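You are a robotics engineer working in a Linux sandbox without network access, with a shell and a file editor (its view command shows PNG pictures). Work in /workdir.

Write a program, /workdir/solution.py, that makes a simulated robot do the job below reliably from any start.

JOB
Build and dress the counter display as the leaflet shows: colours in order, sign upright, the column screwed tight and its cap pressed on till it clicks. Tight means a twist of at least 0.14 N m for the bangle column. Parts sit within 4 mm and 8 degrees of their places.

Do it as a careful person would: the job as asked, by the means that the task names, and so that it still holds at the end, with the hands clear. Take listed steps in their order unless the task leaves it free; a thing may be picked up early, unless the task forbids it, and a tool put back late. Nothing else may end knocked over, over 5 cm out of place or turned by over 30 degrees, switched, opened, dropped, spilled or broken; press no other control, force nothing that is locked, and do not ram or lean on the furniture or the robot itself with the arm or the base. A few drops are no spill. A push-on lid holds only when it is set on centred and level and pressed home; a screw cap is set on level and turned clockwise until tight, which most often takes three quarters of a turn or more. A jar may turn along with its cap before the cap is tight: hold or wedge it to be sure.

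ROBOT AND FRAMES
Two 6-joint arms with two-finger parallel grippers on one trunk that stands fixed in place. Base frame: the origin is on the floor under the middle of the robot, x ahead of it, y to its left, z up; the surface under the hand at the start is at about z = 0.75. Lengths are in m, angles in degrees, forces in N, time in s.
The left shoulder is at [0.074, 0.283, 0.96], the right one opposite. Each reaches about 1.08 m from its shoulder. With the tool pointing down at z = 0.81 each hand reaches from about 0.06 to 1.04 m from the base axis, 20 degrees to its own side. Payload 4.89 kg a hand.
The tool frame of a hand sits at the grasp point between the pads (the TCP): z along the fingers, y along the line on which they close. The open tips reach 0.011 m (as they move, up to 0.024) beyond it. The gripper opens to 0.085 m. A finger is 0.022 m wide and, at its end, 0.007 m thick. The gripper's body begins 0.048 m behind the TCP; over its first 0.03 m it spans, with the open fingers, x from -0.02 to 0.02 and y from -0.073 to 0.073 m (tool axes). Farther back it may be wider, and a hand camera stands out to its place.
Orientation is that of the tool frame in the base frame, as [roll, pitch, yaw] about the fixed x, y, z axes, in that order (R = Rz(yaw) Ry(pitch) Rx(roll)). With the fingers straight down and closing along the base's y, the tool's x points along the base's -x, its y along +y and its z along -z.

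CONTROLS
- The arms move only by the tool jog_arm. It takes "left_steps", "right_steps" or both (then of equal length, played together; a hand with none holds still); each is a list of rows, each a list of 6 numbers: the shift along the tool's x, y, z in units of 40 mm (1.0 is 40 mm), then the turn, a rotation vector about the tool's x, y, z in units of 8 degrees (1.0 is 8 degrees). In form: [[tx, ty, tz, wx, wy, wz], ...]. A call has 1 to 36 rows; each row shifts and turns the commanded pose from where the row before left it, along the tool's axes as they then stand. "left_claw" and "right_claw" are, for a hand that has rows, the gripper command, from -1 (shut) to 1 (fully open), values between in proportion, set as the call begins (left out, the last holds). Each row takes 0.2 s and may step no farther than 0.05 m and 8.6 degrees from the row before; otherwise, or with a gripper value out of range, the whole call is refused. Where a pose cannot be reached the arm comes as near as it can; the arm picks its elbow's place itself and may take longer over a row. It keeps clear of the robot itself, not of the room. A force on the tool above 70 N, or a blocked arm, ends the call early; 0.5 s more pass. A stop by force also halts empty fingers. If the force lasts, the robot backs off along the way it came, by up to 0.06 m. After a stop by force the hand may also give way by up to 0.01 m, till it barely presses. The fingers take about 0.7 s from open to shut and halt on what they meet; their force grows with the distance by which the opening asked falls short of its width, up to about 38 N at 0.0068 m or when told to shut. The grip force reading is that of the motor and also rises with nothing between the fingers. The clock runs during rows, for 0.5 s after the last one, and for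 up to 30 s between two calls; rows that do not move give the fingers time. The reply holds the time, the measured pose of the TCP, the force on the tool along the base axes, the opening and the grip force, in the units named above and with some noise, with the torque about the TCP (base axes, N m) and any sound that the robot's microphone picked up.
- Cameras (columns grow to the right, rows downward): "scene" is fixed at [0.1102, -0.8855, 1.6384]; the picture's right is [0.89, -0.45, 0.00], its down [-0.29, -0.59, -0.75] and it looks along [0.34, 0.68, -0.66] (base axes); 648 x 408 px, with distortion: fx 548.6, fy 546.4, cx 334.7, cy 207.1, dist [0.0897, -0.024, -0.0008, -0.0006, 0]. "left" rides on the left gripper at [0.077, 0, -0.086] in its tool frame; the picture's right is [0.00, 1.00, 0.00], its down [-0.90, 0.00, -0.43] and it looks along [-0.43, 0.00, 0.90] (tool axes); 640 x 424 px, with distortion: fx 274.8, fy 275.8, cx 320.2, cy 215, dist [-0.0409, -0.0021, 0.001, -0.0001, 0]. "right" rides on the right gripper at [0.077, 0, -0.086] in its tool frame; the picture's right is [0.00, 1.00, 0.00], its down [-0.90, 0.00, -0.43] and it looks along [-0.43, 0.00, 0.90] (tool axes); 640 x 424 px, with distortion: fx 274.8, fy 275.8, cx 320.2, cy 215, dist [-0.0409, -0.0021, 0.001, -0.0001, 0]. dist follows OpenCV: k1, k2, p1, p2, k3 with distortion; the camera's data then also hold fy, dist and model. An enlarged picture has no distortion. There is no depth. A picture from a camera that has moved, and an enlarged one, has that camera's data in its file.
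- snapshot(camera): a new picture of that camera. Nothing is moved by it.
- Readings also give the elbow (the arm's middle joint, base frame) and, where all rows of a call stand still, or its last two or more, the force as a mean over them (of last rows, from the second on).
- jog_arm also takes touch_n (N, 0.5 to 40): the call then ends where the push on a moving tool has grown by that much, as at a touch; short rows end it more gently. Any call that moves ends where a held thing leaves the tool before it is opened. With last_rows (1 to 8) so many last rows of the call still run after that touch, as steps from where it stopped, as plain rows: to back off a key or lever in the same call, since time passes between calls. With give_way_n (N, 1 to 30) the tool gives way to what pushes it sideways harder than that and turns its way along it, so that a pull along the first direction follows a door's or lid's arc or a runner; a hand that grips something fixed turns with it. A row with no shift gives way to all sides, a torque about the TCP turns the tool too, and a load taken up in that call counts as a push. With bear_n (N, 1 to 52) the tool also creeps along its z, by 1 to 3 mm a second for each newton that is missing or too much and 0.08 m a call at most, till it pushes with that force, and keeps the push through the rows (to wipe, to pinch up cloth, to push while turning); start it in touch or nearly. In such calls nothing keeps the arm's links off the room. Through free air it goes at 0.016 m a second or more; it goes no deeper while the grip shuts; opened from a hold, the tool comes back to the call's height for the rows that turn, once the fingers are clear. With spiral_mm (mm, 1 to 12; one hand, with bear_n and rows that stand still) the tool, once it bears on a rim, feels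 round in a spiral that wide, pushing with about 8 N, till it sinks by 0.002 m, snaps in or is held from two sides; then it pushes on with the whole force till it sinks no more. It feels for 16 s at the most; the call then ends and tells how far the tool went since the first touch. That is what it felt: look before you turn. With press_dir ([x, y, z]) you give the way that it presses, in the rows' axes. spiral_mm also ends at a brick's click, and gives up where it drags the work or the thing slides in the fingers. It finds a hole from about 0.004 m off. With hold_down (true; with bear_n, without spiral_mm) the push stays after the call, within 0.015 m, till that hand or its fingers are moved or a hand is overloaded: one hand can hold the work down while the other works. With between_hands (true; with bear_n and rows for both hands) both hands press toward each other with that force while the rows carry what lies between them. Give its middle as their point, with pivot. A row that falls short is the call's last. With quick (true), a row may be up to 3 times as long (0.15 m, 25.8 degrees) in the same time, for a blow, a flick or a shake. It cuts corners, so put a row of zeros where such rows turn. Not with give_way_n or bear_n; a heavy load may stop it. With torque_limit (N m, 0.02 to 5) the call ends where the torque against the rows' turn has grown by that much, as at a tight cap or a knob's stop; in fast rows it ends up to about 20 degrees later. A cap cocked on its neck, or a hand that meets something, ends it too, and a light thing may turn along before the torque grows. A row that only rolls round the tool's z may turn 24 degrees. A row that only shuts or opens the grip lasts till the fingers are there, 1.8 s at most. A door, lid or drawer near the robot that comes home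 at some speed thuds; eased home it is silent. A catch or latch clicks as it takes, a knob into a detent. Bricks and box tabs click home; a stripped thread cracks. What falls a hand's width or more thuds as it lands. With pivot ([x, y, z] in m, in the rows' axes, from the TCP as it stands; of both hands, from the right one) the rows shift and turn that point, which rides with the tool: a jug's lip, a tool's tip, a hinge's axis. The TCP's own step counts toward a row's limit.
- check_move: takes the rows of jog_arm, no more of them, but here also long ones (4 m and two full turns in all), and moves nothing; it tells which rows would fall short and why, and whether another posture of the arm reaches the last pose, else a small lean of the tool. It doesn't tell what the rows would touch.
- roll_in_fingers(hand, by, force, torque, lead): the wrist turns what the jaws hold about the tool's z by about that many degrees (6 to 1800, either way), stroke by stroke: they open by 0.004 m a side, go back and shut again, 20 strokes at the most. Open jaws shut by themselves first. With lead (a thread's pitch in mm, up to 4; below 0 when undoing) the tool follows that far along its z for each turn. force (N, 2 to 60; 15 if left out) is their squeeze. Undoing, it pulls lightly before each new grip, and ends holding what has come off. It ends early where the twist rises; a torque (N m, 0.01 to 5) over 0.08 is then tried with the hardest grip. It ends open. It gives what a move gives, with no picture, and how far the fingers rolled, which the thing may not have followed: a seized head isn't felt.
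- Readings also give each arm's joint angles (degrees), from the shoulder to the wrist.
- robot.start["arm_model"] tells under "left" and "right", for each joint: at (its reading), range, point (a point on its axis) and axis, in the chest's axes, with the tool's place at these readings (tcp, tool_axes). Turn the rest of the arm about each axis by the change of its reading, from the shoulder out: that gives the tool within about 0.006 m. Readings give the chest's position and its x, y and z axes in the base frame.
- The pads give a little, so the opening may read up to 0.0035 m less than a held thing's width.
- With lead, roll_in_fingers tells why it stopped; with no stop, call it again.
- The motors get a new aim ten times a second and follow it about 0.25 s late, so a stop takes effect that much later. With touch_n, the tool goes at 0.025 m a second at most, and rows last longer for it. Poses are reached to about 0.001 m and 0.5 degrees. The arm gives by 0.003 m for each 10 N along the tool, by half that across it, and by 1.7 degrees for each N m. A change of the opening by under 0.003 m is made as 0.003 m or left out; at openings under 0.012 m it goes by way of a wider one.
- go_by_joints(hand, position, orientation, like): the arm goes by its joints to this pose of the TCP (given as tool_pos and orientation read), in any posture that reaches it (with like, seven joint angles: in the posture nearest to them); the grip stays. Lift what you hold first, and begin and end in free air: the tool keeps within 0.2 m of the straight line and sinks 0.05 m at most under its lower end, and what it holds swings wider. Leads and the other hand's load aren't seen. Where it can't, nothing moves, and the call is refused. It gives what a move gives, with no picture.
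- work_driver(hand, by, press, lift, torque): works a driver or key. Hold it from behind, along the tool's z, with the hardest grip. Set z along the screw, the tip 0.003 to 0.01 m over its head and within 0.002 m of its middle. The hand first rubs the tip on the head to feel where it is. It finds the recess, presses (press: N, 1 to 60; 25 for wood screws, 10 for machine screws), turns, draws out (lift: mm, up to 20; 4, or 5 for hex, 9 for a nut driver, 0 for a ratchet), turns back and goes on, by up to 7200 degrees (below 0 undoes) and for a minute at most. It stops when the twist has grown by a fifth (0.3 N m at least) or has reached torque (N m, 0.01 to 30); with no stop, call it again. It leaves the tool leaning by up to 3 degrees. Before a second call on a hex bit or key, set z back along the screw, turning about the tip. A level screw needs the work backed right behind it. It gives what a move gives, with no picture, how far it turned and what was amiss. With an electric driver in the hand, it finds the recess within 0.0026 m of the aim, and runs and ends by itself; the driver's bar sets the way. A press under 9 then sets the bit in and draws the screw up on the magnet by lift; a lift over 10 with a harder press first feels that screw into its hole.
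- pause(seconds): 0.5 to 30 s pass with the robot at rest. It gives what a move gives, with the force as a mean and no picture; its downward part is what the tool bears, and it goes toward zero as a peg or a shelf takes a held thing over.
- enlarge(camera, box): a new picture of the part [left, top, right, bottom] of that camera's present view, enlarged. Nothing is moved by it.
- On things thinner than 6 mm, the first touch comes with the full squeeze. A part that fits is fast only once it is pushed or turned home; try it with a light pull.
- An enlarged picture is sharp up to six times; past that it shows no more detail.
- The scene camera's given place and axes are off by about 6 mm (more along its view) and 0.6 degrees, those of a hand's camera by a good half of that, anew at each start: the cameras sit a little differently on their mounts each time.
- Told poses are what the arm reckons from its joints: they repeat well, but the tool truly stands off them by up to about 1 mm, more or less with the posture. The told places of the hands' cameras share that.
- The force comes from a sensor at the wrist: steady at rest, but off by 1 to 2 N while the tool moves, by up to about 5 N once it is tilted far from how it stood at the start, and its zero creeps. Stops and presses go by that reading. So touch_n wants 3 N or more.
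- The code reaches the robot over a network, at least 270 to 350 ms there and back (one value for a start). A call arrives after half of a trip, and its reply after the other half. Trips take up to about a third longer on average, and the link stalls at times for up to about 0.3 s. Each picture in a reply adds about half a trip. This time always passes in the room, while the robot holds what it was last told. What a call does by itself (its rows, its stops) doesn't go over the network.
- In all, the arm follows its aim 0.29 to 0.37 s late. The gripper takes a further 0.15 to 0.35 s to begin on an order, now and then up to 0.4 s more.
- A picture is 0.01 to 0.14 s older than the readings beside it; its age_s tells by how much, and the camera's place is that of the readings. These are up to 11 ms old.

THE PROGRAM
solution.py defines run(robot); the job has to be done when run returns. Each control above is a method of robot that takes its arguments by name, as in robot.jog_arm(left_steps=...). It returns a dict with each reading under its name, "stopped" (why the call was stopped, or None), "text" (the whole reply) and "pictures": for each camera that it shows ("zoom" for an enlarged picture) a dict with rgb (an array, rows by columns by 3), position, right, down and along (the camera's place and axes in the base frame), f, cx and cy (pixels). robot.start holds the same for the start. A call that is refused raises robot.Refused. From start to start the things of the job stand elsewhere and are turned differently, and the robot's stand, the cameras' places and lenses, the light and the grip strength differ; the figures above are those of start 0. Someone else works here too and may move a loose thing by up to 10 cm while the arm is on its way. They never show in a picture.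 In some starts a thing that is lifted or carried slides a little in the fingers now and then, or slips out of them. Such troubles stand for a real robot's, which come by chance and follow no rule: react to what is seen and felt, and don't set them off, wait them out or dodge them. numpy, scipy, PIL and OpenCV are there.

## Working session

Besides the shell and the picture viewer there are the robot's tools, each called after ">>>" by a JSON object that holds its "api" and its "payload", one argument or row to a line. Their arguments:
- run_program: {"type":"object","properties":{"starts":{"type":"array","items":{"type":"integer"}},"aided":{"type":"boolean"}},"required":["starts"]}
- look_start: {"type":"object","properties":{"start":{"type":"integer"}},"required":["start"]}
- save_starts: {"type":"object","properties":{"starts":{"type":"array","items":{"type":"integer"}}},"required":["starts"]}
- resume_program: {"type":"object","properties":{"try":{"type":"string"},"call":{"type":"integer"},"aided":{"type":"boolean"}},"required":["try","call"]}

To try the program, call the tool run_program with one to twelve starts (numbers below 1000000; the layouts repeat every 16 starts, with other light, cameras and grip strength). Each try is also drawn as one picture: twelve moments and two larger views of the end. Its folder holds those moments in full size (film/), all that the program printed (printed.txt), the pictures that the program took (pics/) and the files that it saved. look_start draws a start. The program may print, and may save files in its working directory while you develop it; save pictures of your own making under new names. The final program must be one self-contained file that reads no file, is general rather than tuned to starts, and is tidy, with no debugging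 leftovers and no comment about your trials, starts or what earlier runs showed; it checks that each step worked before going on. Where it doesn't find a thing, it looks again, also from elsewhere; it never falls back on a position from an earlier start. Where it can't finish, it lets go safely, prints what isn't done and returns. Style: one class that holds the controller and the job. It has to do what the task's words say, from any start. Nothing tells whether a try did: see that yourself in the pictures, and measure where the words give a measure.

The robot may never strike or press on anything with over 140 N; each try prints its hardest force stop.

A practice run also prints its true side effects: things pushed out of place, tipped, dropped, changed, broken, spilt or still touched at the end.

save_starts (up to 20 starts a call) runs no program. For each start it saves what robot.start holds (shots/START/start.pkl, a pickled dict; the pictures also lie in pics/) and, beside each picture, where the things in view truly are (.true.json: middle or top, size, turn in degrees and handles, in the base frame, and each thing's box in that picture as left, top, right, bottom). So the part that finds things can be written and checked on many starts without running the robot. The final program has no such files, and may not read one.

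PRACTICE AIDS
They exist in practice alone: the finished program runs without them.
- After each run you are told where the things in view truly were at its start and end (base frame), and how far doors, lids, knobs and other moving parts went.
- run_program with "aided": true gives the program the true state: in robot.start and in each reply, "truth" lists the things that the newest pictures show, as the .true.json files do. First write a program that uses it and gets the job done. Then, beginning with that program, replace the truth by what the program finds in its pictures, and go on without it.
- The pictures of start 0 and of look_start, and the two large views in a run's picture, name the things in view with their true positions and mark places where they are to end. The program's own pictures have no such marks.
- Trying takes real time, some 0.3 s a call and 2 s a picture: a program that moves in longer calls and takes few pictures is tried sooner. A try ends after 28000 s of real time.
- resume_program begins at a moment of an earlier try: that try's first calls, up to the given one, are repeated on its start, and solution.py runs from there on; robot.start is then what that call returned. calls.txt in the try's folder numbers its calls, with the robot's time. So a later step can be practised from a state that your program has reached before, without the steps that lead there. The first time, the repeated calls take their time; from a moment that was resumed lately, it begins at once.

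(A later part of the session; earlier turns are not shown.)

```bash
cd /workdir && cat src/30_see.py src/40_find.py
```

```text
    # ------------------------------------------------------------------ pictures

    def look(self, hand, part=None):
        """A new picture; given a part, it is enlarged about it and knows what else may be in the way."""
        if part is None:
            return self.make_view(hand, self.robot.snapshot(camera=hand)["pictures"][hand])
        frame = self.frames[hand]
        x, y, depth = inward(self.camera(hand, self.pose(hand)), part.at)
        half = frame.size / 2 * np.clip((0.04 + max(part.shape.size)) * frame.focus / depth / frame.size[1], 0.2, 1.0)
        middle = np.clip(np.array([x, y]) / depth * frame.focus + frame.middle, half, frame.size - half)
        box = np.r_[middle - half, middle + half].round().astype(int).tolist()
        view = self.make_view(hand, self.robot.enlarge(camera=hand, box=box)["pictures"]["zoom"])
        sight = np.linspace(part.at, view.at, 20)
        view.screens = [thing for thing in [self.base, self.board] + self.parts if thing is not part
                        and thing.shape.distance(inward(thing, sight)).min() < max(part.shape.size) / 2 + 0.01]
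        return view

    def camera(self, hand, tool):
        """The pose of a hand's camera for a pose of the tool."""
        mount = self.mount[hand]
        return compose(tool, posed(CAMERA_AT + CAMERA_AXES @ mount[3:], CAMERA_AXES @ turn(mount[:3])))

    def make_view(self, hand, picture):
        """A hand camera's picture, rid of its distortion and ready for measuring."""
        rgb = np.asarray(picture["rgb"], np.float32)
        lens = np.array([[picture["f"], 0, picture["cx"]], [0, picture.get("fy", picture["f"]), picture["cy"]], [0, 0, 1]])
        if "dist" in picture:
            warp = cv2.initUndistortRectifyMap(lens, np.array(picture["dist"], float), None, lens, rgb.shape[1::-1], cv2.CV_32F)
            rgb = np.clip(cv2.remap(rgb, *warp, cv2.INTER_CUBIC, borderMode=cv2.BORDER_REPLICATE), 0, 255)
        smooth = cv2.GaussianBlur(rgb, (0, 0), 0.7)
        grey = smooth.mean(2)
        tones = np.int16(np.dstack([np.log(grey + 12), -1.3 * np.diff(smooth) / (grey[..., None] + 30)]) / GRAIN)
        view = Record(hand=hand, rgb=np.uint8(rgb + 0.5), tones=tones, lens=lens, colour=None, edges={}, screens=[],
                      opening=self.opening(hand), told=shifted(self.pose(hand), -self.offset[hand]))
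        self.place_view(view)
        return view

    def place_view(self, view):
        """Applies the calibration to a view and works out where its own gripper is in the way."""
        vars(view).update(vars(self.camera(view.hand, shifted(view.told, self.offset[view.hand]))))
        mount = self.camera(view.hand, posed(np.zeros(3), np.eye(3)))
        rows, columns = view.rgb.shape[:2]
        pixels = np.dstack(np.meshgrid(np.arange(1.5, columns + 2, 4), np.arange(1.5, rows + 2, 4)))
        rays = self.rays(view, pixels.reshape(-1, 2)) @ mount.axes.T
        depth = np.full(len(rays), np.inf, np.float32)
        for middle, axes, half in list(zip(*hand_boxes(view.opening)))[:-3]:
            start, pace = (mount.at - middle) @ axes, 1 / (rays @ axes + 1e-12)
            enter = (-start * pace - (half + 0.0005) * np.abs(pace)).max(1)
            leave = (-start * pace + (half + 0.0005) * np.abs(pace)).min(1)
            depth = np.where((enter < leave) & (enter > 0), np.minimum(depth, enter), depth)
        view.gripper_depth = ndimage.minimum_filter(depth.reshape(pixels.shape[:2]), 3)

    @staticmethod
    def rays(view, pixels):
        """The directions of pixels in the camera's axes, with a depth of one."""
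        return np.c_[pixels, np.ones(len(pixels))] @ np.linalg.inv(view.lens).T

    @staticmethod
    def project(view, points):
        """The pixels of points, and their depths."""
        seen = (points - view.at) @ (view.axes @ view.lens.T)
        depth = np.maximum(seen[..., 2], 1e-3)
        return seen[..., :2] / depth[..., None], depth

    @staticmethod
    def shown(view, pixels, depth):
        """Which of the projected points lie in the picture and clear of the gripper."""
        rows, columns = view.rgb.shape[:2]
        u, v = np.clip(pixels[..., 0], 0, columns - 1), np.clip(pixels[..., 1], 0, rows - 1)
        inside = (u > 3) & (u < columns - 4) & (v > 3) & (v < rows - 4)
        return inside & (depth < view.gripper_depth[v.astype(int) // 4, u.astype(int) // 4])

    @staticmethod
    def unscreened(view, points):
        """Which points no other thing hides."""
        clear = np.ones(len(points), bool)
        for thing in view.screens:
            march = points[:, None] + unit(view.at - points)[:, None] * np.arange(0.002, 0.1, 0.003)[:, None]
            clear &= thing.shape.distance(inward(thing, march)).min(1) > -0.0005
        return clear

    @staticmethod
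    def sample(image, pixels):
        """The values of an image at pixels; those of a map that is kept in whole grains come as floats."""
        pixels = np.asarray(pixels, np.float32)
        values = cv2.remap(image, pixels[..., 0], pixels[..., 1], cv2.INTER_LINEAR)
        return values * GRAIN if image.dtype == np.int16 else values

    def on_level(self, view, pixels, height):
        """The points at a given height that pixels look at."""
        rays = self.rays(view, pixels) @ view.axes.T
        return view.at + rays * (height - view.at[2]) / np.minimum(rays[:, 2:], -1e-3)

    # ------------------------------------------------------------------ the base and the calibration

    @staticmethod
    def dark_spots(view):
        """The middles of the small dark spots on bright ground in a picture."""
        grey = cv2.GaussianBlur(view.rgb.mean(2), (0, 0), 0.6)
        ground = cv2.morphologyEx(grey, cv2.MORPH_CLOSE, np.ones((27, 27)))
        dark = 1 - grey / (ground + 1)
        labels, _ = ndimage.label((dark > 0.33) & (ground > 0.6 * np.percentile(grey, 98)))
        spots = []
        for label, (down, across) in enumerate(ndimage.find_objects(labels), 1):
            if min(down.start, across.start) < 5 or max(down.stop - down.start, across.stop - across.start) > 26:
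                continue
            window = slice(down.start - 4, down.stop + 4), slice(across.start - 4, across.stop + 4)
            core = labels[window] == label
            near = ndimage.binary_dilation(core, iterations=2)
            rim = ndimage.binary_dilation(near, iterations=2) & ~near
            level = np.median(grey[window][rim])
            if core.sum() < 8 or grey[window][rim].min() < 0.7 * level:
                continue
            shade = 1 - grey[window] / level
            weight = np.clip((shade / np.percentile(shade[core], 80) - 0.25) / 0.5, 0, 1) * near
            spots.append(np.array(ndimage.center_of_mass(weight))[::-1] + [window[1].start, window[0].start])
        return np.array(spots).reshape(-1, 2)

    def match_base(self, view):
        """The base's pose from the pattern of its holes in one picture, or None."""
        spots = self.dark_spots(view)
        if not 6 <= len(spots) <= 150:
            return None
        points = self.on_level(view, spots, BASE_TOP)
        best, least = None, np.inf
        for (i, j), (a, b) in itertools.product(itertools.permutations(range(len(points)), 2), ((0, 3), (1, 4))):
            seen, known = points[j] - points[i], HOLES[b] - HOLES[a]
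            scale = np.linalg.norm(seen) / np.linalg.norm(known)
            if abs(scale - 1) < 0.07:
                axes = turn(swing(known, seen) * UP)
                origin = points[i] - scale * axes @ HOLES[a]
                gaps = np.linalg.norm((origin + scale * HOLES @ axes.T)[:, None] - points, axis=2).min(1)
                miss = np.minimum(gaps, 0.005).sum()
                if (gaps < 0.004).sum() >= 6 and miss < least:
                    best, least = Record(at=origin, axes=axes, shape=SHAPES["base"]), miss
        return best

    def hole_pixels(self, view, base, within):
        """Which of the base's holes a picture shows, and where."""
        spots = self.dark_spots(view)
        pixels, depth = self.project(view, base.at + HOLES @ base.axes.T)
        if not len(spots):
            return np.zeros(len(HOLES), bool), pixels
        gaps = np.linalg.norm(pixels[:, None] - spots, axis=2) * (depth / view.lens[0, 0])[:, None]
        return (gaps.min(1) < within) & self.shown(view, pixels, depth), spots[gaps.argmin(1)]

    def solve_mounts(self, views):
        """Finds how each camera sits on its hand, the base's pose and the offset between the arms."""
        sights = [(view, *self.hole_pixels(view, self.base, 0.018)) for view in views]
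        sights = [sight for sight in sights if sight[1].sum() >= 3]
        first = np.r_[np.zeros(15), self.base.at[:2], BASE_TOP, turn_vector(self.base.axes)[2]]
        spread = np.r_[[0.01] * 3, [0.005] * 3, [0.01] * 3, [0.005] * 3, [0.001] * 3, 1, 1, 0.002, 1]

        def misses(x):
            self.mount, self.offset = {"left": x[:6], "right": x[6:12]}, {"left": x[12:15] / 2, "right": -x[12:15] / 2}
            self.base.at, self.base.axes, out = x[15:18], turn(x[18] * UP), []
            for view, found, pixels in sights:
                vars(view).update(vars(self.camera(view.hand, shifted(view.told, self.offset[view.hand]))))
                out.append((self.project(view, outward(self.base, HOLES))[0] - pixels)[found].ravel() / 0.3)
            return np.concatenate([*out, (x - first) / spread])

        left = misses(least_squares(misses, first, loss="soft_l1", x_scale=1e-3).x)
        for view in views:
            self.place_view(view)
        counts = [sum(sight[0].hand == hand for sight in sights) for hand in SIDE]
        return min(counts) >= 4 and np.median(np.abs(left)) < 1.5

    # ------------------------------------------------------------------ fitting outlines

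    def outline(self, view, shape, at, axes, most=400, creases=True):
        """The visible outline of a shape, with a block's creases: the points, their pixels, outward normals and depths."""
        eye = (view.at - at) @ axes
        front = shape.faces @ np.r_[eye, -1]
        rim = np.flatnonzero(front.max(0) > 0 if creases and shape.creased else front[0] * front[1] < 0)
        points, along, one, two = shape.edges[:, rim[::len(rim) // most + 1]]
        sight, out = unit(eye - points), one + two
        normal = unit(np.cross(along, sight))
        normal *= np.sign(np.einsum("ij,ij->i", normal, out))[:, None]
        reach = min(np.linalg.norm(shape.size), 0.09)
        march = (points + 0.0003 * normal)[:, None] + sight[:, None] * reach * np.linspace(0.1, 1, 18)[:, None] ** 2
        clear = shape.distance(march).min(1) > 0
        points, along, normal = at + points[clear] @ axes.T, along[clear] @ axes.T, normal[clear] @ axes.T
        (pixels, ahead, beside), (depth, _, _) = self.project(
            view, np.stack([points, points + MM * along, points + MM * normal]))
        flat = unit((ahead - pixels)[:, ::-1] * [1, -1])
        scale = np.einsum("ij,ij->i", flat, beside - pixels) / MM
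        keep = self.shown(view, pixels, depth) & self.unscreened(view, points) & (points[:, 2] > self.ground(points) - 0.003)
        return Record(points=points[keep], normal=normal[keep], pixels=pixels[keep], depth=depth[keep],
                      flat=(flat * np.sign(scale)[:, None])[keep], scale=np.abs(scale)[keep])

    def edge_offsets(self, view, line, reach):
        """How far the nearest clear edge lies outside each point of an outline, and how clear it is."""
        span = int(np.ceil(reach * line.scale.mean())) + 2
        steps = np.arange(-span - 1, span + 2)
        across = line.pixels[:, None] + steps[:, None] * line.flat[:, None]
        beside = line.flat[:, None, ::-1] * [1.3, -1.3]
        corner = np.array(view.rgb.shape[1::-1]) - 1
        before, tones, after = (self.sample(view.tones, np.clip(across + k * beside, 0, corner)) for k in (-1, 0, 1))
        tones = (before + tones + after) / 3
        slope = np.linalg.norm(tones[:, 2:] - tones[:, :-2], axis=2)
        askew = np.linalg.norm(after - before, axis=2)[:, 2:-2]
        left, middle, right = slope[:, :-2], slope[:, 1:-1], slope[:, 2:]
        offsets = (steps[2:-2] + 0.5 * (right - left) / np.maximum(2 * middle - left - right, 1e-6)) / line.scale[:, None]
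        clear = middle**2 / (middle**2 + 3 * askew**2 + 0.03**2) * ((middle >= left) & (middle > right))
        best = (clear * middle**0.15 * np.exp(-0.7 * (offsets / reach) ** 2)).argmax(1)
        rows = np.arange(len(best))
        return np.clip(offsets[rows, best], -0.05, 0.05), clear[rows, best]

    def refine(self, shape, at, axes, views, reach=0.004, trust=(0.01, 0.01, 0.01, 0.5, 0.5, 0.5), frame=np.eye(3)):
        """Pulls a shape's outline onto the edges; trust is how far the first pose may be off, along a frame's axes."""
        first_at, first_axes, frames = at, axes, np.kron(np.eye(2), frame)
        stiffness = frames / np.square(trust) @ frames.T
        for shrink in (1, 0.8, 0.6, 0.45, 0.3, 0.2, 0.1, 0.1):
            rows, offsets, weights, widths = [], [], [], []
            for view in views:
                line = self.outline(view, shape, at, axes)
                if len(line.points) > 5:
                    width = max(reach * shrink, 0.9 / line.scale.mean(), 0.0005)
                    offset, clear = self.edge_offsets(view, line, width)
                    rows.append(np.c_[line.normal, np.cross(line.points - at, line.normal)])
                    offsets.append(offset)
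                    weights.append(clear / (0.0005 + 0.6 / line.scale) ** 2)
                    widths.append(np.full(len(offset), width))
            if not rows:
                break
            rows, offsets, weights, widths = (np.concatenate(item) for item in (rows, offsets, weights, widths))
            pull = stiffness @ np.r_[first_at - at, turn_vector(first_axes @ axes.T)]
            step = np.zeros(6)
            for _ in range(4):
                weighted = rows.T * weights / (1 + (2 * (offsets - rows @ step) / widths) ** 2) ** 2
                step = np.linalg.solve(weighted @ rows + stiffness, weighted @ offsets + pull)
            at, axes = at + step[:3], turn(step[3:]) @ axes
        return Record(at=at, axes=axes, shape=shape)

    def agreement(self, shape, at, axes, views, printed=None):
        """The share of a shape's outline that lies on edges.

        It counts for less if the edges all run one way. On a printed thing, those with its colour beyond them don't count.
        """
        total, count = 0.0, 0
        for view in views:
            line = self.outline(view, shape, at, axes)
            if len(line.points) > 5:
                width = max(0.9 / line.scale.mean(), 0.0005)
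                offset, clear = self.edge_offsets(view, line, width)
                match = clear * np.exp(-0.5 * (offset / width) ** 2)
                if printed:
                    match *= 1 - self.sample(self.colour_map(view, printed), [line.pixels + 3 * line.flat])[0]
                ways = (line.flat @ np.array([about_z(way)[:2, 0] for way in range(0, 180, 15)]).T) ** 4
                worst = np.min((match @ ways + 3 * match.mean()) / (ways.sum(0) + 3))
                total += len(match) * match.mean() ** 0.6 * worst**0.4
                count += len(match)
        return total / (count + 8)

    def balance_colours(self, views):
        """Learns from the mat how bright each camera is and what cast it has."""
        points = outward(self.board, np.array([[x, y, -0.02] for x in (-0.11, 0.1) for y in np.arange(-0.15, 0.16, 0.03)]))
        for hand in SIDE:
            colours = []
            for view in (view for view in views if view.hand == hand):
                pixels, depth = self.project(view, points)
                colours += list(self.sample(cv2.blur(view.rgb, (5, 5)), [pixels])[0, self.shown(view, pixels, depth)])
            self.white[hand] = np.float32(np.median(colours, 0) / MAT_COLOUR)

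    # ------------------------------------------------------------------ finding the parts

    def map_ground(self):
        """Draws the heights of the table, the board and the base into a map with a cell per millimetre."""
        self.map_corner = self.board.at[:2] - 0.8
        self.heights = np.full((1600, 1600), TABLE_TOP, np.float32)

        def cells(thing, points):
            return np.round(((thing.at + points @ thing.axes.T)[..., :2] - self.map_corner) / MM).astype(np.int32)

        for thing, holes in ((self.board, RACK_HOLES), (self.base, HOLES)):
            for across, along, (_, top) in thing.shape.bounds:
                corners = np.c_[across[[0, 1, 1, 0]], along[[0, 0, 1, 1]], np.zeros(4)]
                cv2.fillConvexPoly(self.heights, cells(thing, corners), BASE_TOP + top)
            for hole in holes:
                cv2.circle(self.heights, cells(thing, hole).tolist(), 7, BASE_TOP + hole[2] - 0.012, -1)

    def ground(self, points):
        """The height of the fixed things under points."""
        cells = np.float32((points[..., :2] - self.map_corner) / MM).reshape(-1, points.shape[-2] if points.ndim > 1 else 1, 2)
        heights = cv2.remap(self.heights, cells, None, cv2.INTER_NEAREST, borderMode=cv2.BORDER_REPLICATE)
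        return heights.reshape(points.shape[:-1])

    def resting_height(self, shape, places, axes):
        """How high the middle of a shape lies when it rests on the ground at these places."""
        skin = shape.skin @ axes.T
        skin = skin[skin[:, 2] < skin[:, 2].min() + 0.025]
        return (self.ground(places[..., None, :2] + skin[:, :2]) - skin[:, 2]).max(-1)

    def colour_map(self, view, colour):
        """How much each pixel looks like a colour, from 0 to 1."""
        if view.colour != colour:
            red, green, blue = cv2.split(cv2.GaussianBlur(view.rgb / self.white[view.hand], (0, 0), 0.7))
            level = np.maximum(np.maximum(red, green), blue)
            chroma = (red - (green + blue) / 2 + 0.866j * (green - blue)) / (level + 0.05)
            if colour == "white":
                like = np.clip((0.3 - np.abs(chroma)) / 0.1, 0, 1) * np.clip((level - 0.33) / 0.15, 0, 1)
            elif colour == "black":
                like = np.clip((0.27 - level) / 0.1, 0, 1) * np.clip((0.3 - np.abs(chroma)) / 0.1, 0, 1)
            else:
                off = np.degrees(np.angle(chroma * np.exp(-1j * np.radians(HUES[colour]))))
                pale = 0.3 if colour in LIKE_WOOD else 0.14
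                like = np.clip((np.abs(chroma) - pale) / 0.2, 0, 1) * np.exp(-(off / 15) ** 4)
            view.colour, view.likeness = colour, np.int16(like / GRAIN)
        return view.likeness

    def edge_map(self, view, blur):
        """The direction of the sharp edges near each pixel, as a vector of the doubled angle."""
        if not view.edges:
            across, down = (cv2.Sobel(view.tones * GRAIN, cv2.CV_32F, k, 1 - k) / 4 for k in (1, 0))
            doubled = (across**2 - down**2).sum(2) + 2j * (across * down).sum(2)
            slope, normal = np.sqrt(np.abs(doubled)), np.exp(0.5j * np.angle(doubled))
            pixels = np.dstack(np.meshgrid(np.arange(slope.shape[1]), np.arange(slope.shape[0])))
            near, far = ([self.sample(slope, pixels + side * k * np.dstack([normal.real, normal.imag])) for side in (1, -1)]
                         for k in (1, 3))
            sharp = np.maximum(slope - (far[0] + far[1]) / 2, 0) * (slope >= np.maximum(*near))
            free = np.isinf(view.gripper_depth).repeat(4, 0).repeat(4, 1)[:slope.shape[0], :slope.shape[1]]
            edges = normal**2 * free * sharp**2 / (sharp**2 + 0.04**2)
            view.edges[0] = np.int16(np.dstack([edges.real, edges.imag]) / GRAIN)
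        if blur not in view.edges:
            spread = cv2.GaussianBlur(view.edges[0] * GRAIN, (0, 0), blur) * blur * 2.5
            view.edges[blur] = np.int16(spread / np.maximum(np.linalg.norm(spread, axis=2, keepdims=True), 1) / GRAIN)
        return view.edges[blur]

    def best_views(self, views, at, count):
        """The views that show a point largest."""
        sights = [(view, *self.project(view, at)) for view in views]
        sights = [(view.lens[0, 0] / depth, view) for view, pixel, depth in sights if self.shown(view, pixel, depth)]
        return [view for _, view in sorted(sights, key=lambda sight: -sight[0])[:count]]

    def search(self, kind, colour, middle, views, rests, step):
        """Scores of a resting part on a grid about a place: the best score, pose and attitude in each cell."""
        shape, cells = SHAPES[kind], np.arange(-10, 11) * step
        places = np.stack(np.meshgrid(middle[0] + cells, middle[1] + cells, [TABLE_TOP + 0.02]), -1).reshape(-1, 3)
        tint = [self.sample(self.colour_map(view, colour), self.project(view, places[None])[0]).max() for view in views]
        if sum(tint) <= 0.3 * len(views):
            return []
        found = []
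        for axes in rests:
            places[:, 2] = self.resting_height(shape, places, axes)
            centre = np.r_[middle[:2], places[:, 2].max()]
            edges, tint, total = np.zeros(len(places)), 0, 4
            for view in views:
                line = self.outline(view, shape, centre, axes, most=60, creases=False)
                if len(line.points) > 5:
                    matrix = (view.axes @ view.lens.T).astype(np.float32)
                    seen = np.float32(line.points - view.at) @ matrix + (np.float32(places - centre) @ matrix)[:, None]
                    pixels, scale = seen[..., :2] / seen[..., 2:], line.scale.mean()
                    near = self.sample(self.edge_map(view, max(1.5, round(0.6 * step * scale))), pixels)
                    u, v = np.float32(line.flat.T)
                    along = np.maximum(near[..., 0] * (u * u - v * v) + near[..., 1] * (2 * u * v), 0)
                    edges += along.sum(1) - np.hypot(along @ u, along @ v) * (kind != "leaflet")
                    tint += self.sample(self.colour_map(view, colour), pixels - np.float32(line.flat * scale * 0.002)).sum(1)
                    total += len(line.points)
            scores = edges / total * np.minimum(0.1 + 1.5 * tint / total, 1)
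            grid = scores.reshape(len(cells), -1)
            peaks = np.flatnonzero((grid == ndimage.maximum_filter(grid, 9)) & (grid > 0.5 * grid.max()))
            found += [Record(score=scores[k], at=places[k].copy(), axes=axes) for k in peaks]
        return sorted(found, key=lambda pose: -pose.score)

    def sweep(self, kind, colour, views):
        """The places on the bench that look like a part, the best first."""
        found = []
        for window in itertools.product(*(np.arange(low + 0.04, high, 0.08) for low, high in BENCH), [-0.01]):
            middle = self.board.at + self.board.axes @ window
            if not self.behind_leaflet(middle, 0.04):
                found += self.search(kind, colour, middle, self.best_views(views, middle, 5), RESTS[kind][0], 0.004)
        return sorted(found, key=lambda pose: -pose.score)

    def behind_leaflet(self, point, margin):
        local = (point - self.leaflet.at) @ self.leaflet.axes
        return local[0] > margin and abs(local[1]) < self.leaflet.shape.size[1] / 2 - margin

    def rate(self, part, views):
        """How well a part in its pose explains the pictures, by its edges and its colour."""
        tint = [0.0]
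        for view in views:
            points = outward(part, part.shape.core)
            pixels, depth = self.project(view, points)
            seen = self.shown(view, pixels, depth) & self.unscreened(view, points)
            tint += list(self.sample(self.colour_map(view, part.colour), [pixels])[0, seen])
        printed = part.colour if part.kind == "sign" else None
        return self.agreement(part.shape, part.at, part.axes, views, printed) * min(1.0, np.mean(tint) / 0.6) ** 0.7

    def fit(self, kind, colour, pose, views, **limits):
        """A part fitted to the pictures from a first pose, with its score."""
        part = self.refine(SHAPES[kind], pose.at, pose.axes, views, **limits)
        part.kind, part.colour, part.placed = kind, colour, False
        part.score = self.rate(part, views)
        return part

    def fit_near(self, kind, colour, place, views):
        """The fitted poses of a part near a place."""
        views = self.best_views(views, place, 8)
        return [self.fit(kind, colour, pose, views) for pose in self.search(kind, colour, place, views[:5], RESTS[kind][1], 0.002)[:3]]

    @staticmethod
    def gap(one, other):
        """How far two things are apart; below zero they overlap."""
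        points = one.at + np.vstack([one.shape.core, one.shape.skin]) @ one.axes.T
        return other.shape.distance((points - other.at) @ other.axes).min()

    def identify(self, kinds, colour, views):
        """Looks for parts of one family and colour beside those that are known."""
        seeds, known = [], self.parts
        for pose in sorted((pose for kind in set(kinds) for pose in self.sweep(kind, colour, views)), key=lambda pose: -pose.score):
            if len(seeds) < 1 + 2 * len(kinds) and not self.behind_leaflet(pose.at, -0.01) and all(
                    np.linalg.norm((pose.at - other.at)[:2]) > 0.02 for other in seeds + known):
                seeds.append(pose)
        fits = [fit for seed in seeds for kind in set(kinds) for fit in self.fit_near(kind, colour, seed.at, views)]
        found, missing = [], list(kinds)
        for fit in sorted(fits, key=lambda fit: -fit.score):
            if fit.kind in missing and fit.score > 0.25 and all(self.gap(fit, other) > -0.0015 for other in found + known):
                self.settle(fit)
                found.append(fit)
                missing.remove(fit.kind)
        return found

    def find_leaflet(self, views):
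        """Fits the leaflet's easel, which the hands have to keep clear of."""
        windows = itertools.product((0.27, 0.35), np.arange(-0.2, 0.21, 0.1), [0])
        poses = [pose for window in windows for pose in
                 self.search("leaflet", "white", self.board.at + self.board.axes @ window, views, RESTS["leaflet"], 0.004)[:2]]
        fits = [self.refine(SHAPES["leaflet"], pose.at, pose.axes, views, trust=(0.01, 0.01, 1e-4, 1e-3, 1e-3, 0.05))
                for pose in sorted(poses, key=lambda pose: -pose.score)[:12]]
        return max(fits, key=lambda fit: self.agreement(fit.shape, fit.at, fit.axes, views), default=None)
```

```bash
cd /workdir && cat src/50_survey.py src/60_plan.py src/80_job.py
```

```text
    # ------------------------------------------------------------------ looking about

    def viewpoint(self, hand, target, distance, slant, yaw):
        """The tool's pose for a view of a point, so many degrees off the vertical; None if the arm can't get there."""
        axes = facing(yaw, 25.5 - slant)
        pose = posed(target - axes @ (distance * CAMERA_AXES[:, 2] + CAMERA_AT), axes)
        return pose if min(self.room(self.hand_points([pose], 0.085))) > 0.018 and self.reaches(hand, [pose]) else None

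    def in_sight(self, part, eye):
        """Whether nothing stands between an eye and a part, save what the part sits on."""
        sight = np.linspace(part.at, eye, 40)[3:]
        return all(thing.shape.distance(inward(thing, sight)).min() > 0.008 for thing in self.parts + [self.leaflet]
                   if thing is not part and thing.shape.distance(inward(thing, part.at)) > 0.003)

    def look_from(self, hand, target, choices, part=None):
        """A view of a point from the first of the choices (distance, slant, yaw) that can be had, or None."""
        for choice in choices:
            pose = self.viewpoint(hand, target, *choice)
            if pose and (part is None or self.in_sight(part, self.camera(hand, pose).at)) and self.travel(hand, pose, 0.085):
                return self.look(hand, part)
        return None

    def find_base(self):
        """Looks for the base from high above, further and further afield."""
        for hand, x, y in (("right", 0.52, -0.03), ("left", 0.45, 0.1), ("right", 0.66, -0.1), ("left", 0.66, 0.2),
                           ("right", 0.36, -0.2), ("left", 0.36, 0.25)):
            view = self.look_from(hand, np.array([x, y, BASE_TOP]), [(0.44, 20, 0), (0.44, 5, 0)])
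            self.base = view and self.match_base(view)
            if self.base:
                self.base.at[2] = BASE_TOP
                return
        raise RuntimeError("the display's base is not to be seen")

    def calibrate(self):
        """Views the base from all sides with both hands, to learn how their cameras sit; returns the views."""
        self.find_base()
        self.board = Record(at=self.base.at, axes=self.base.axes, shape=SHAPES["board"])
        views = []
        for extra in (0, 20):
            for hand, side in SIDE.items():
                for distance, yaw, slant in ((0.3, 0, 45), (0.25, -75, 15), (0.27, -140, 25), (0.25, 75, 30), (0.21, 0, 15)):
                    choices = [(distance, slant, side * yaw * share + extra) for share in (1, 0.7, 0.4)]
                    views.append(self.look_from(hand, outward(self.base, np.array([0, 0.03, 0])), choices))
            views = [view for view in views if view]
            told = {hand: shifted(self.aim[hand], -self.offset[hand]) for hand in SIDE}
            solved = self.solve_mounts(views)
            self.aim = {hand: shifted(told[hand], self.offset[hand]) for hand in SIDE}
            if solved:
                self.board.at, self.board.axes = self.base.at, self.base.axes
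                self.map_ground()
                self.balance_colours(views)
                self.leaflet = self.find_leaflet(views)
                return views
        raise RuntimeError("the cameras could not be calibrated on the base")

    def survey(self, hands, skew=0):
        """Views of the bench, each hand taking its own half, from several sides."""
        views = []
        for hand in hands:
            for x, y, yaw, slant in ((-0.14, 0.1, 0, 12), (-0.14, 0.33, 0, 12), (0.11, 0.33, 0, 30), (0.13, 0.11, 0, 30),
                                     (0.1, 0.3, 70, 35), (-0.12, 0.32, 90, 35), (-0.16, 0.12, -90, 30),
                                     (0.11, 0.14, -90, 30), (0.08, 0.1, -160, 20), (0.05, 0.32, -150, 25)):
                target = outward(self.board, np.array([x, y * SIDE[hand], -0.01]))
                yaws = (yaw + skew + np.array([0, 30, -30])) * SIDE[hand]
                views.append(self.look_from(hand, target, itertools.product((0.28, 0.33), (slant, slant / 3, slant + 15), yaws)))
        return [view for view in views if view]

    def hand_for(self, point):
        """The hand that looks at a point: the one at work, unless the point lies well on the other side."""
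        return self.active if point[1] * SIDE[self.active] > -0.13 else nearer_hand(point)

    def views_round(self, point):
        """Views of the surroundings of a point from three sides."""
        hand, target = self.hand_for(point), np.r_[point[:2], BASE_TOP]
        views = [self.look_from(hand, target, itertools.product((0.27, 0.33), (28, 12), yaw + np.array([0, 25, -25, 50, -50])))
                 for yaw in (100, 0, -100)]
        return [view for view in views if view]

    def close_views(self, part, skew=0):
        """Enlarged views of a part from two sides; the sign's long edges need a third, from behind."""
        hand = self.hand_for(part.at)
        sides = [np.array([40, 65, 20, 90, 125]) * side + skew for side in (1, -1)]
        sides += [np.array([-140, 140, -120, 120, 180])] * (part.kind == "sign")
        views = [self.look_from(hand, part.at, itertools.product((0.19, 0.26), (38, 25, 12), yaws), part) for yaws in sides]
        return [view for view in views if view]

    # ------------------------------------------------------------------ choosing a grip

    def clearance(self, part, poses, opening):
        """The room that the hand has in these poses; over the ground, which is well known, it needs less."""
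        floor, room = self.room(self.hand_points(poses, opening), part, reach=0.012)
        return min(4 * (floor - 0.0005), room)

    def stances(self, part, grip, places, lift, budgets):
        """For each hand the best pose of the tool, within its budget, that holds a part by a grip in one of these places."""
        width, tools, best, budgets = HANDLING[part.kind].width, [], {}, dict(budgets)
        for place, likeness in itertools.product(places, likenesses(part.kind)):
            tool = compose(posed(place.at, place.axes @ likeness), inverse(grip))
            tilt, drop = angle(tool.axes[:, 2], -UP), getattr(place, "drop", 0)
            if tilt < 56 and abs(tool.axes[2, 1]) < 0.3:
                shun = sum(distance < 0.02 and degrees < 25 for distance, degrees in (apart(tool, bad) for bad in self.shunned))
                tools.append((tilt / 60 + abs(tool.axes[2, 1]) + 0.2 * (1 + tool.axes[0, 0]) + drop / 0.015 + shun, tool, drop))
        for ease, tool, drop in sorted(tools, key=lambda item: item[0]):
            for spare in (0.018, 0.009):
                ways = [([tool], width + spare), ([tool], width),
                        ([backed(tool, k * STAND_OFF) for k in (0.3, 0.65, 1)], width + spare),
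                        ([shifted(tool, UP * lift * k) for k in (0.3, 0.65, 1)], width)]
                room, cost = 1.0, ease + 0.3 * (spare < 0.01)
                for poses, opening in ways:
                    if room >= 0.003 and cost + crowding(room) < max(budgets.values()) - 0.1:
                        room = min(room, self.clearance(part, poses, opening))
                    else:
                        room = 0
                cost += crowding(room)
                for hand in budgets:
                    if room >= 0.003 and cost < budgets[hand] and self.reaches(
                            hand, [tool, backed(tool, STAND_OFF), shifted(tool, UP * (lift + 0.04))]):
                        best[hand] = Record(tool=tool, opening=width + spare, drop=drop, cost=cost, room=room)
                        budgets[hand] = cost
        return best

    def plan(self, part, places, final):
        """The best hand and grip to take a part to one of some places, on the display or aside; None if there is none."""
        best, least, how = None, 9.0, HANDLING[part.kind]
        sides = {hand: min(side * part.at[1], max(side * place.at[1] for place in places)) for hand, side in SIDE.items()}
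        stretch = {hand: 4 * max(0, -side) + 0.05 * (hand != self.active) for hand, side in sides.items() if side > -0.25}
        for grip in (grip for grip in grips(part.kind) if grip.lean <= how.lean or not final):
            budgets = {hand: least - grip.cost - cost for hand, cost in stretch.items() if grip.cost + cost < least - 0.15}
            picks = budgets and self.stances(part, grip, [part], 0.03, budgets)
            puts = picks and self.stances(part, grip, places, final * how.entry + 0.012,
                                          {hand: budgets[hand] - picks[hand].cost for hand in picks})
            for hand, put in puts.items():
                cost = grip.cost + stretch[hand] + picks[hand].cost + put.cost
                if cost < least:
                    best, least = Record(hand=hand, grip=grip, pick=picks[hand], put=put, final=final, cost=cost), cost
        return best

    def plan_home(self, part, step):
        """A plan that takes a part straight to its place, or None."""
        goal = compose(self.base, step.place)
        return self.plan(part, [Record(**vars(shifted(goal, UP * drop)), drop=drop) for drop in HANDLING[part.kind].drops], True)

    def free_spots(self, part):
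        """Points on the mat where a part can be set down, far from everything else."""
        grid = np.array(list(itertools.product(np.arange(-0.16, 0.09, 0.02), np.arange(-0.32, 0.33, 0.02), [-0.02])))
        spots, radius = [], max(part.shape.size) / 2
        for ground in outward(self.board, grid):
            _, room = self.room(ground[None] + 0.03 * UP, part, reach=0.09)
            rim = ground + np.array([about_z(yaw)[0] for yaw in range(0, 360, 20)]) * (radius + 0.012)
            if np.ptp(self.ground(np.vstack([rim, (rim + ground) / 2]))) < 0.001 and room > radius + 0.015:
                spots.append((0.05 * np.linalg.norm(ground - part.at) - room, ground))
        chosen = []
        for _, ground in sorted(spots, key=lambda spot: spot[0]):
            if all(np.linalg.norm(ground - other) > 0.07 for other in chosen):
                chosen.append(ground)
        return chosen[:4]

    def places_aside(self, part, step):
        """Choices of poses on the mat for a part: first those from which it can be taken straight to its place."""
        tilts = {"column": (0, 90), "bangle": (0, 40), "cap": (0, 40), "ring": (0, 40)}.get(part.kind, (90,))
        spots, rest = self.free_spots(part), []
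        for tilt, yaw in ((tilt, yaw) for tilt in tilts for yaw in ((180, 135, 225) if tilt else (0,))):
            axes = about_z(yaw) @ turn([0.0, np.radians(tilt), 0.0])
            places = [posed(spot - UP * (part.shape.skin @ axes[2]).min(), axes @ about_z(spin))
                      for spot in spots for spin in ((0, 90) if part.kind == "holder" else (0,))]
            if tilt == 90:
                rest += places
                places = [place for place in places if self.leads_home(part, place, step)]
            yield from [places] * bool(places)
        yield from [rest] * bool(rest)

    def leads_home(self, part, place, step):
        """Whether a part that lay in some other place could be taken from there to its own."""
        now = posed(part.at, part.axes)
        vars(part).update(vars(place))
        plan = self.plan_home(part, step)
        vars(part).update(vars(now))
        return plan is not None

    def plan_aside(self, part, step):
        """A plan that sets a part down on the mat, where it can be gripped better, or None."""
        return next(filter(None, (self.plan(part, places, False) for places in self.places_aside(part, step))), None)

    def plan_relief(self, hand, step):
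        """A plan that sets what a hand holds down on the mat, or None."""
        held = self.held
        for places in self.places_aside(held.part, step):
            for put in self.stances(held.part, held, places, 0.012, {hand: 9.0}).values():
                return Record(hand=hand, grip=posed(held.at, held.axes), put=put, final=False)
        return None

    # ------------------------------------------------------------------ the job

    def sits(self, part, step):
        """Whether a part is in the place of a step; one that is still to be fastened may stand a little proud."""
        seen = compose(inverse(compose(self.base, step.place)), part)
        square = part.shape.turned or abs(seen.axes[0, 0]) > np.cos(np.radians(6))
        proud = np.clip(seen.at[2], 0, 0.006 * step.to_fasten)
        self.note("off", np.round(seen.at / MM, 1), round(angle(seen.axes[:, 2], UP), 1))  #D
        return np.linalg.norm(seen.at - UP * proud) < 0.0032 and angle(seen.axes[:, 2], UP) < 7 and square

    def carry(self, part, step):
        """Takes a part to its place, or to where it can be gripped better."""
        plan = self.plan_home(part, step) or self.plan_aside(part, step)
        self.note("plan", plan and (plan.hand, plan.final, plan.grip.lean, float(round(plan.grip.cost, 1)), float(round(plan.cost, 1)), round(plan.pick.room / MM), round(plan.put.room / MM), float(plan.put.drop)))  #D
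        if plan is None:
            raise RuntimeError(f"the {step.colour} {step.kind} cannot be gripped where it lies")
        if self.pick(part, plan):
            self.deliver(plan, step)
        else:
            self.shunned.append(plan.pick.tool)

    def install(self, step):
        """Brings a part to its place on the display, fastens it if it has to be, and sees that it is there."""
        fasten = {"column": self.screw, "cap": self.press}.get(step.kind)
        self.clicked, self.shunned, balked = False, [], False
        for _ in range(12):
            part = self.locate(step.kind, step.colour, outward(self.base, step.place.at))
            if balked or not self.sits(part, step):
                if fasten and not step.to_fasten:
                    raise RuntimeError(f"the {step.kind} is fast, but not in its place")
                self.carry(part, step)
                balked = False
            elif step.to_fasten:
                step.to_fasten = balked = not fasten(part)
                self.check_base()
            else:
                vars(part).update(vars(compose(self.base, step.place)), placed=True)
                step.part = part
                return
        raise RuntimeError(f"the {step.colour} {step.kind} does not go into its place")

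    def review(self):
        """Looks once more at the parts that sit on top of the others, and puts right any that has been disturbed."""
        for step in self.steps:
            if step.kind in ("sign", "ring"):
                step.part.placed, step.part = False, None
                self.install(step)

    def stand_clear(self):
        """Sets down whatever a hand still holds, and takes both hands away from the display."""
        if self.held:
            self.feel(self.active, shifted(self.aim[self.active], -UP * (self.aim[self.active].at[2] - TABLE_TOP)))
            self.let_go(self.active, self.opening(self.active) + 0.015)
        for hand in sorted(SIDE, key=lambda hand: hand != self.active):
            self.park(hand)

    def build(self):
        """Does the whole job."""
        self.take_stock(self.calibrate() + self.survey(("right", "left")))
        for step in self.steps:
            self.install(step)
        self.review()

    def run(self):
        """Builds the display, stands clear whatever has happened, and says how far it got."""
        for stage in (self.build, self.stand_clear):
            try:
                stage()
            except Exception as trouble:
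                print(f"Stopped: {trouble}")
        undone = [f"{step.colour} {step.kind}" for step in self.steps if not step.part]
        print("Not done: " + ", ".join(undone) if undone else "The display is built and dressed.")


def run(robot):
    DisplayBuilder(robot).run()
```

```bash
cd /workdir && cat src/70_handle.py
```

```text
    # ------------------------------------------------------------------ keeping track of the parts

    def settle(self, part):
        """Tidies a fitted pose: a part's sides are laid level, and what lies almost flat is taken as flat."""
        axis = part.axes[:, 2] * (np.sign(part.axes[2, 2]) if part.kind in ("ring", "bangle") else 1)
        tilt = angle(axis, UP)
        if part.shape.turned:
            part.axes = about_z(np.degrees(np.arctan2(axis[1], axis[0]))) @ turn([0.0, np.radians(tilt), 0.0])
        elif part.kind == "holder" and 45 < tilt < 135:
            spin = (np.degrees(np.arctan2(part.axes[2, 1], part.axes[2, 0])) + 45) % 90 - 45
            part.axes = part.axes @ about_z(spin * (abs(spin) < 15))
        if tilt < 6:
            axes = turn(swing(axis, UP)) @ part.axes
            height = self.resting_height(part.shape, part.at[None], axes)[0]
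            if abs(height - part.at[2]) < 0.0015:
                part.at, part.axes = np.r_[part.at[:2], height], axes

    def seats(self, part):
        """The poses near a part in which the display, the rack or the stand would hold it."""
        seats = [compose(self.base, step.place) for step in self.steps if (step.kind, step.colour) == (part.kind, part.colour)]
        if part.kind == "holder" or part.kind in POSTS:
            seats += [compose(self.board, posed(hole + UP * (part.shape.size[2] / 2 - 0.012), np.eye(3))) for hole in RACK_HOLES]
        if part.kind == "sign":
            seats.append(compose(self.board, posed(SIGN_STAND + UP * part.shape.size[2] / 2, np.eye(3))))
            seats = [shifted(seat, seat.axes[:, 1] * np.clip(inward(seat, part.at)[1], -0.05, 0.05)) for seat in seats]
        return [seat for seat in seats if np.linalg.norm(seat.at - part.at) < 0.02]

    def best_fit(self, part, views):
        """The pose near a part that explains the views best; a seat, or the part's way up so far, wins a close call."""
        kind, colour = part.kind, part.colour
        fits = [(1.0, self.fit(kind, colour, part, views))]
        for seat, spin in itertools.product(self.seats(part), (0, 90) if kind == "holder" else (0,)):
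            trust = (0.0005, 0.005 if kind == "sign" else 0.0005, 0.0002, 0.002, 0.002, 0.002)
            fits.append((1.2 - spin / 3000, self.fit(kind, colour, posed(seat.at, seat.axes @ about_z(spin)), views, trust=trust)))
        if max(weight * fit.score for weight, fit in fits) < SURE:
            fits += [(0.97, fit) for other in set(family(kind)) for fit in self.fit_near(other, colour, part.at, views)]
            fits += [(0.97, self.fit(kind, colour, compose(part, posed(UP * rise, turn([tip, 0, 0]))), views))
                     for rise in (0, 0.006, 0.012) for tip in (-0.15, 0, 0.15)]
        _, best = max(fits, key=lambda item: item[0] * item[1].score)
        if kind not in ("ring", "bangle", "sign") and best.axes[2, 2] < 0.9:
            others = itertools.product(set(family(kind)), (0, np.pi), (0, 90) if kind == "holder" else (0,))
            fits += [(0.97, self.fit(other, colour, posed(best.at, best.axes @ turn([0, flip, 0]) @ about_z(spin)), views))
                     for other, flip, spin in others]
        self.note("fits", [round(float(weight * fit.score), 2) for weight, fit in fits])  #D
        return max(fits, key=lambda item: item[0] * item[1].score)[1]

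    def inspect(self, part):
        """Looks closely at a part, in doubt from more sides, and updates its pose and kind; tells whether it is there."""
        for _ in range(3):
            views = self.close_views(part)
            best = self.best_fit(part, views)
            if POSSIBLE / 2 < best.score < LIKELY:
                views += self.close_views(part, 45)
                best = self.best_fit(part, views)
            self.note("inspect", part, best, views)  #D
            seated = any(np.linalg.norm(seat.at - best.at) < 0.002 for seat in self.seats(best))
            if best.score < (POSSIBLE if seated else LIKELY):
                break
            moved = np.linalg.norm(best.at - part.at)
            vars(part).update(vars(best))
            self.settle(part)
            if moved < 0.012:
                return True
        return False

    def look_for(self, kind, colour, views):
        """Adds the likeliest part of a family that a closer look bears out; tells whether there was one."""
        for part in self.identify((family(kind) * 2)[:5], colour, views):
            self.parts.append(part)
            if self.inspect(part):
                return True
            self.parts.pop()
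        return False

    def take_stock(self, views):
        """Finds all the parts that are still loose."""
        self.parts = [part for part in self.parts if part.placed]
        for kinds, colour in STOCK:
            missing = [step.kind for step in self.steps if step.kind in kinds and step.colour == colour and not step.part]
            self.parts += self.identify(missing, colour, views)

    def locate(self, kind, colour, near):
        """A loose part, freshly measured. One that has gone is sought nearby, then all over the bench."""
        skews, tried = [0, 25], []
        while True:
            loose = [part for part in self.parts if part.kind in family(kind) and part.colour == colour
                     and not part.placed and not any(part is other for other in tried)]
            if loose:
                part = min(loose, key=lambda part: (part.kind != kind, np.linalg.norm(part.at - near)))
                if self.inspect(part):
                    tried.append(part)
                else:
                    self.parts = [other for other in self.parts if other is not part]
                    if self.look_for(kind, colour, self.views_round(part.at)):
                        tried.append(self.parts[-1])
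            elif not skews:
                raise RuntimeError(f"the {colour} {kind} is not to be found")
            elif self.look_for(kind, colour, self.survey(SIDE, skews.pop(0))):
                tried.append(self.parts[-1])
            if tried and tried[-1].kind == kind:
                return tried[-1]

    def check_base(self):
        """Looks whether the base has shifted, and if so carries its pose, and all that is fitted to it, along."""
        view = self.look_from(self.active, self.base.at, [(0.3, 8, yaw) for yaw in (0, 30, -30)] + [(0.36, 20, 0)])
        if view is None:
            return
        view.screens = [part for part in self.parts if part.at[2] > BASE_TOP]
        fits = [self.refine(self.base.shape, self.base.at, self.base.axes, [view], reach, (0.02, 0.02, 1e-5, 1e-4, 1e-4, 0.2))
                for reach in (0.003, 0.012, 0.03)]
        scores = [self.agreement(fit.shape, fit.at, fit.axes, [view]) for fit in fits]
        fit = fits[np.argmax(scores)]
        distance, degrees = apart(fit, self.base)
        self.note("base", np.round(scores, 2), np.round((fit.at - self.base.at) / MM, 2), round(degrees, 2))  #D
        if max(scores) > LIKELY and (distance > 0.001 or degrees > 0.4):
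            change = compose(fit, inverse(self.base))
            for thing in [self.base] + [part for part in self.parts if part.placed]:
                vars(thing).update(vars(compose(change, thing)))
            self.map_ground()

    def hole_offset(self, view):
        """How far the holes that a picture shows lie from where they are expected."""
        found, pixels = self.hole_pixels(view, self.base, 0.003)
        offsets = self.on_level(view, pixels[found], self.base.at[2]) - outward(self.base, HOLES[found])
        self.note("holes", np.flatnonzero(found), np.round(offsets[:, :2] / MM, 2).tolist())  #D
        return np.median([*offsets, np.zeros(3)], 0)

    def measure_held(self, hand):
        """Finds how the part sits in the fingers, where it can shift and tip but stays in their plane.

        The pose in which it was gripped is favoured, and poses with which it did not go in are doubted.
        """
        tool, held, part = self.pose(hand), self.held, self.held.part
        vars(part).update(vars(compose(tool, held)))
        views = [self.look(hand, part)]
        guesses = [(1.45, held.gripped, (0.001, 0.001, 2e-5, 1e-3, 1e-3, 1e-3))]
        for x, z, tip in ((0, 0, 0), (5, 0, 0), (-5, 0, 0), (0, 5, 0), (0, 10, 0), (0, 0, 0.2), (0, 0, -0.2)) * (part.kind != "sign"):
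            guess = posed(held.gripped.at + np.array([x, 0, z]) * MM, turn([0, tip, 0]) @ held.gripped.axes)
            guesses.append((1.0, guess, (0.005, 0.001, 0.005, 1e-3, 0.2, 1e-3)))
        fits = []
        for weight, guess, trust in guesses:
            fit = self.fit(part.kind, part.colour, compose(tool, guess), views, trust=trust, frame=tool.axes)
            seen = compose(inverse(tool), fit)
            seen = posed(seen.at * [1, 0, 1], turn(turn_vector(seen.axes @ guess.axes.T) * [0, 1, 0]) @ guess.axes)
            doubts = sum(distance < 0.002 and degrees < 3 for distance, degrees in (apart(seen, tried) for tried in held.tried))
            fits.append((weight * fit.score * 0.75**doubts, seen))
        _, seen = max(fits, key=lambda item: item[0])
        fit = self.fit(part.kind, part.colour, compose(tool, seen), views, trust=[1e-5] * 6)  #D
        self.note("held", part, fit, views, np.round((seen.at - held.gripped.at) / MM, 2), round(apart(seen, held.gripped)[1], 1), np.round([f[0] for f in fits], 2))  #D
        vars(held).update(vars(seen))
        held.tried.append(seen)

    # ------------------------------------------------------------------ taking and setting down

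    def feel(self, hand, goal, force=6):
        """Moves slowly to a pose, or to where the hand meets something; returns how far it is short of it."""
        self.move(hand, goal, 0.002, touch_n=force)
        return np.linalg.norm(goal.at - self.pose(hand).at)

    def holding(self, hand):
        width = HANDLING[self.held.part.kind].width
        return max(width - 0.0045, width / 2) < self.opening(hand) < width + 0.0025

    def let_go(self, hand, opening):
        """Opens the fingers and draws the hand back."""
        self.set_fingers(hand, opening)
        self.held = None
        self.move(hand, backed(self.aim[hand], STAND_OFF), 0.008)

    def pick(self, part, plan):
        """Grips a part and lifts it, and tells whether it got so far."""
        hand, tool, opening = plan.hand, plan.pick.tool, plan.pick.opening
        if not self.travel(hand, backed(tool, STAND_OFF), opening):
            self.note("no way")  #D
            return False
        view = self.look(hand, part)
        fit = self.fit(part.kind, part.colour, part, [view], trust=(0.001, 0.001, 2e-5, 1e-3, 1e-3, 1e-3))
        self.note("last", part, fit, [view])  #D
        if fit.score < 0.25:
            return False
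        tool = shifted(tool, fit.at - part.at)
        part.at = fit.at
        reply = self.drive(hand, glide(self.aim[hand], backed(tool, 0.012), 0.005), touch_n=6)
        if reply["stopped"] or self.feel(hand, tool) > 0.003:
            self.note("blocked")  #D
            self.move(hand, backed(tool, STAND_OFF), 0.008)
            self.take_stock(self.survey(SIDE))
            return False
        self.set_fingers(hand, max(0, HANDLING[part.kind].width - 0.01))
        grip = compose(inverse(self.pose(hand)), compose(tool, plan.grip))
        grip.at[1] = 0
        self.held = Record(**vars(grip), part=part, gripped=grip, tried=[])
        if not self.holding(hand):
            self.note("missed")  #D
            self.let_go(hand, opening)
            return False
        gripped = self.aim[hand]
        if self.feel(hand, shifted(gripped, UP * 0.03), 10) > 0.005 and self.holding(hand):
            self.note("stuck")  #D
            self.feel(hand, gripped)
            self.let_go(hand, opening)
            return False
        return True

    def deliver(self, plan, step):
        """Sets the part in the hand where the plan wants it; if it will not go in, on a free spot of the mat."""
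        hand, part = plan.hand, self.held.part
        for attempt in range(6):
            if attempt == 3:
                plan = self.plan_relief(hand, step) or plan
            if not self.holding(hand) or self.lower(plan, attempt):
                break
            self.note("again")  #D
            self.shunned.append(plan.put.tool)
            self.move(hand, shifted(self.aim[hand], UP * 0.015), 0.005)
        vars(part).update(vars(compose(self.pose(hand), self.held)))
        lost = not self.holding(hand)
        self.let_go(hand, plan.put.opening)
        if plan.final or lost:
            self.check_base()
        if lost:
            self.note("lost")  #D
            self.take_stock(self.survey(SIDE))

    def lower(self, plan, attempt):
        """Carries the part over its place and lets it down by feel; tells whether it went in."""
        hand, how, place = plan.hand, HANDLING[self.held.part.kind], compose(plan.put.tool, plan.grip)
        entry = plan.final * (how.entry - plan.put.drop)
        if not (self.travel(hand, shifted(compose(place, inverse(self.held)), UP * (entry + 0.012))) and self.holding(hand)):
            return False
        if plan.final:
            place = shifted(place, self.hole_offset(self.look(hand)))
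        self.measure_held(hand)
        tool = compose(place, inverse(self.held))

        def entered():
            return not plan.final or self.pose(hand).at[2] - tool.at[2] < entry - how.bite

        for hop in HOPS:
            self.move(hand, shifted(tool, hop + UP * (entry + 0.004)), 0.004)
            self.feel(hand, shifted(tool, hop - UP * 0.003), 5)
            self.note("seat", np.round((self.pose(hand).at - tool.at) / MM, 1))  #D
            if entered() or not self.holding(hand):
                break
        if attempt and not entered() and self.holding(hand):
            self.bear(hand, [self.aim[hand]] * 3, 12, spiral_mm=3)
            self.note("spiral", np.round((self.pose(hand).at - tool.at) / MM, 1))  #D
        elif plan.final and entered() and not plan.put.drop:
            self.feel(hand, shifted(self.aim[hand], -UP * entry), 12)
            self.note("push", np.round((self.pose(hand).at - tool.at) / MM, 1))  #D
        return entered()

    # ------------------------------------------------------------------ fastening

    def free_yaws(self, part, at, opening):
        """The widest range of yaws, falling, in which a hand at a point over a part touches nothing."""
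        yaws = np.arange(130, -131, -5)
        runs, _ = ndimage.label([self.clearance(part, [posed(at, facing(yaw))], opening) > 0.006 for yaw in yaws])
        if not runs.any():
            raise RuntimeError(f"there is no room for the hand at the {part.kind}")
        return yaws[runs == np.bincount(runs)[1:].argmax() + 1]

    def screw(self, part):
        """Turns the column clockwise, in strokes that keep the hand off the sign; tells whether it came tight."""
        hand, at = nearer_hand(part.at), np.r_[part.at[:2], BASE_TOP + 0.052]
        wide, narrow = HANDLING["column"].width + np.array([0.01, -0.01])
        first, last = self.free_yaws(part, at, wide)[:28][[0, -1]]
        start, end = posed(at, facing(first)), posed(at, facing(last))
        if not self.travel(hand, backed(start, STAND_OFF), wide) or self.feel(hand, start) > 0.003:
            return False
        twist = 0
        for _ in range(24):
            slack = self.readings[hand + "_moment"][2]
            self.set_fingers(hand, narrow)
            if self.bear(hand, glide(self.aim[hand], end, 0.01, 4), 5, torque_limit=0.12)["stopped"]:
                for _ in range(12):
                    self.move(hand, posed(self.aim[hand].at, self.aim[hand].axes @ about_z(2)))
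                    twist = self.readings[hand + "_moment"][2] - slack
                    if twist >= TIGHT:
                        break
            self.set_fingers(hand, wide)
            self.note("twist", round(twist, 2), np.round((self.pose(hand).at - at) / MM, 1))  #D
            if twist >= TIGHT:
                break
            self.move(hand, posed(at, self.aim[hand].axes), 0.005)
            self.move(hand, start)
        self.move(hand, backed(self.aim[hand], STAND_OFF), 0.008)
        return twist >= TIGHT

    def press(self, part):
        """Presses on the middle of the cap with the shut fingers, harder each time; tells whether it clicked."""
        hand, at = nearer_hand(part.at), outward(self.base, STUD + UP * (0.081 + tip_reach(0)))
        top = posed(at, facing(min(self.free_yaws(part, at, 0), key=abs)))
        if not self.travel(hand, shifted(top, UP * 0.03), 0):
            return False
        self.feel(hand, shifted(top, -UP * 0.008), 5)
        self.note("cap touch", np.round((self.pose(hand).at - top.at) / MM, 1))  #D
        for force in (40, 52):
            if not self.clicked:
                self.bear(hand, [self.aim[hand]] * 10, force)
                self.note("cap", force, self.clicked, np.round((self.pose(hand).at - top.at) / MM, 1))  #D
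        self.move(hand, shifted(top, UP * 0.03), 0.008)
        return self.clicked
```

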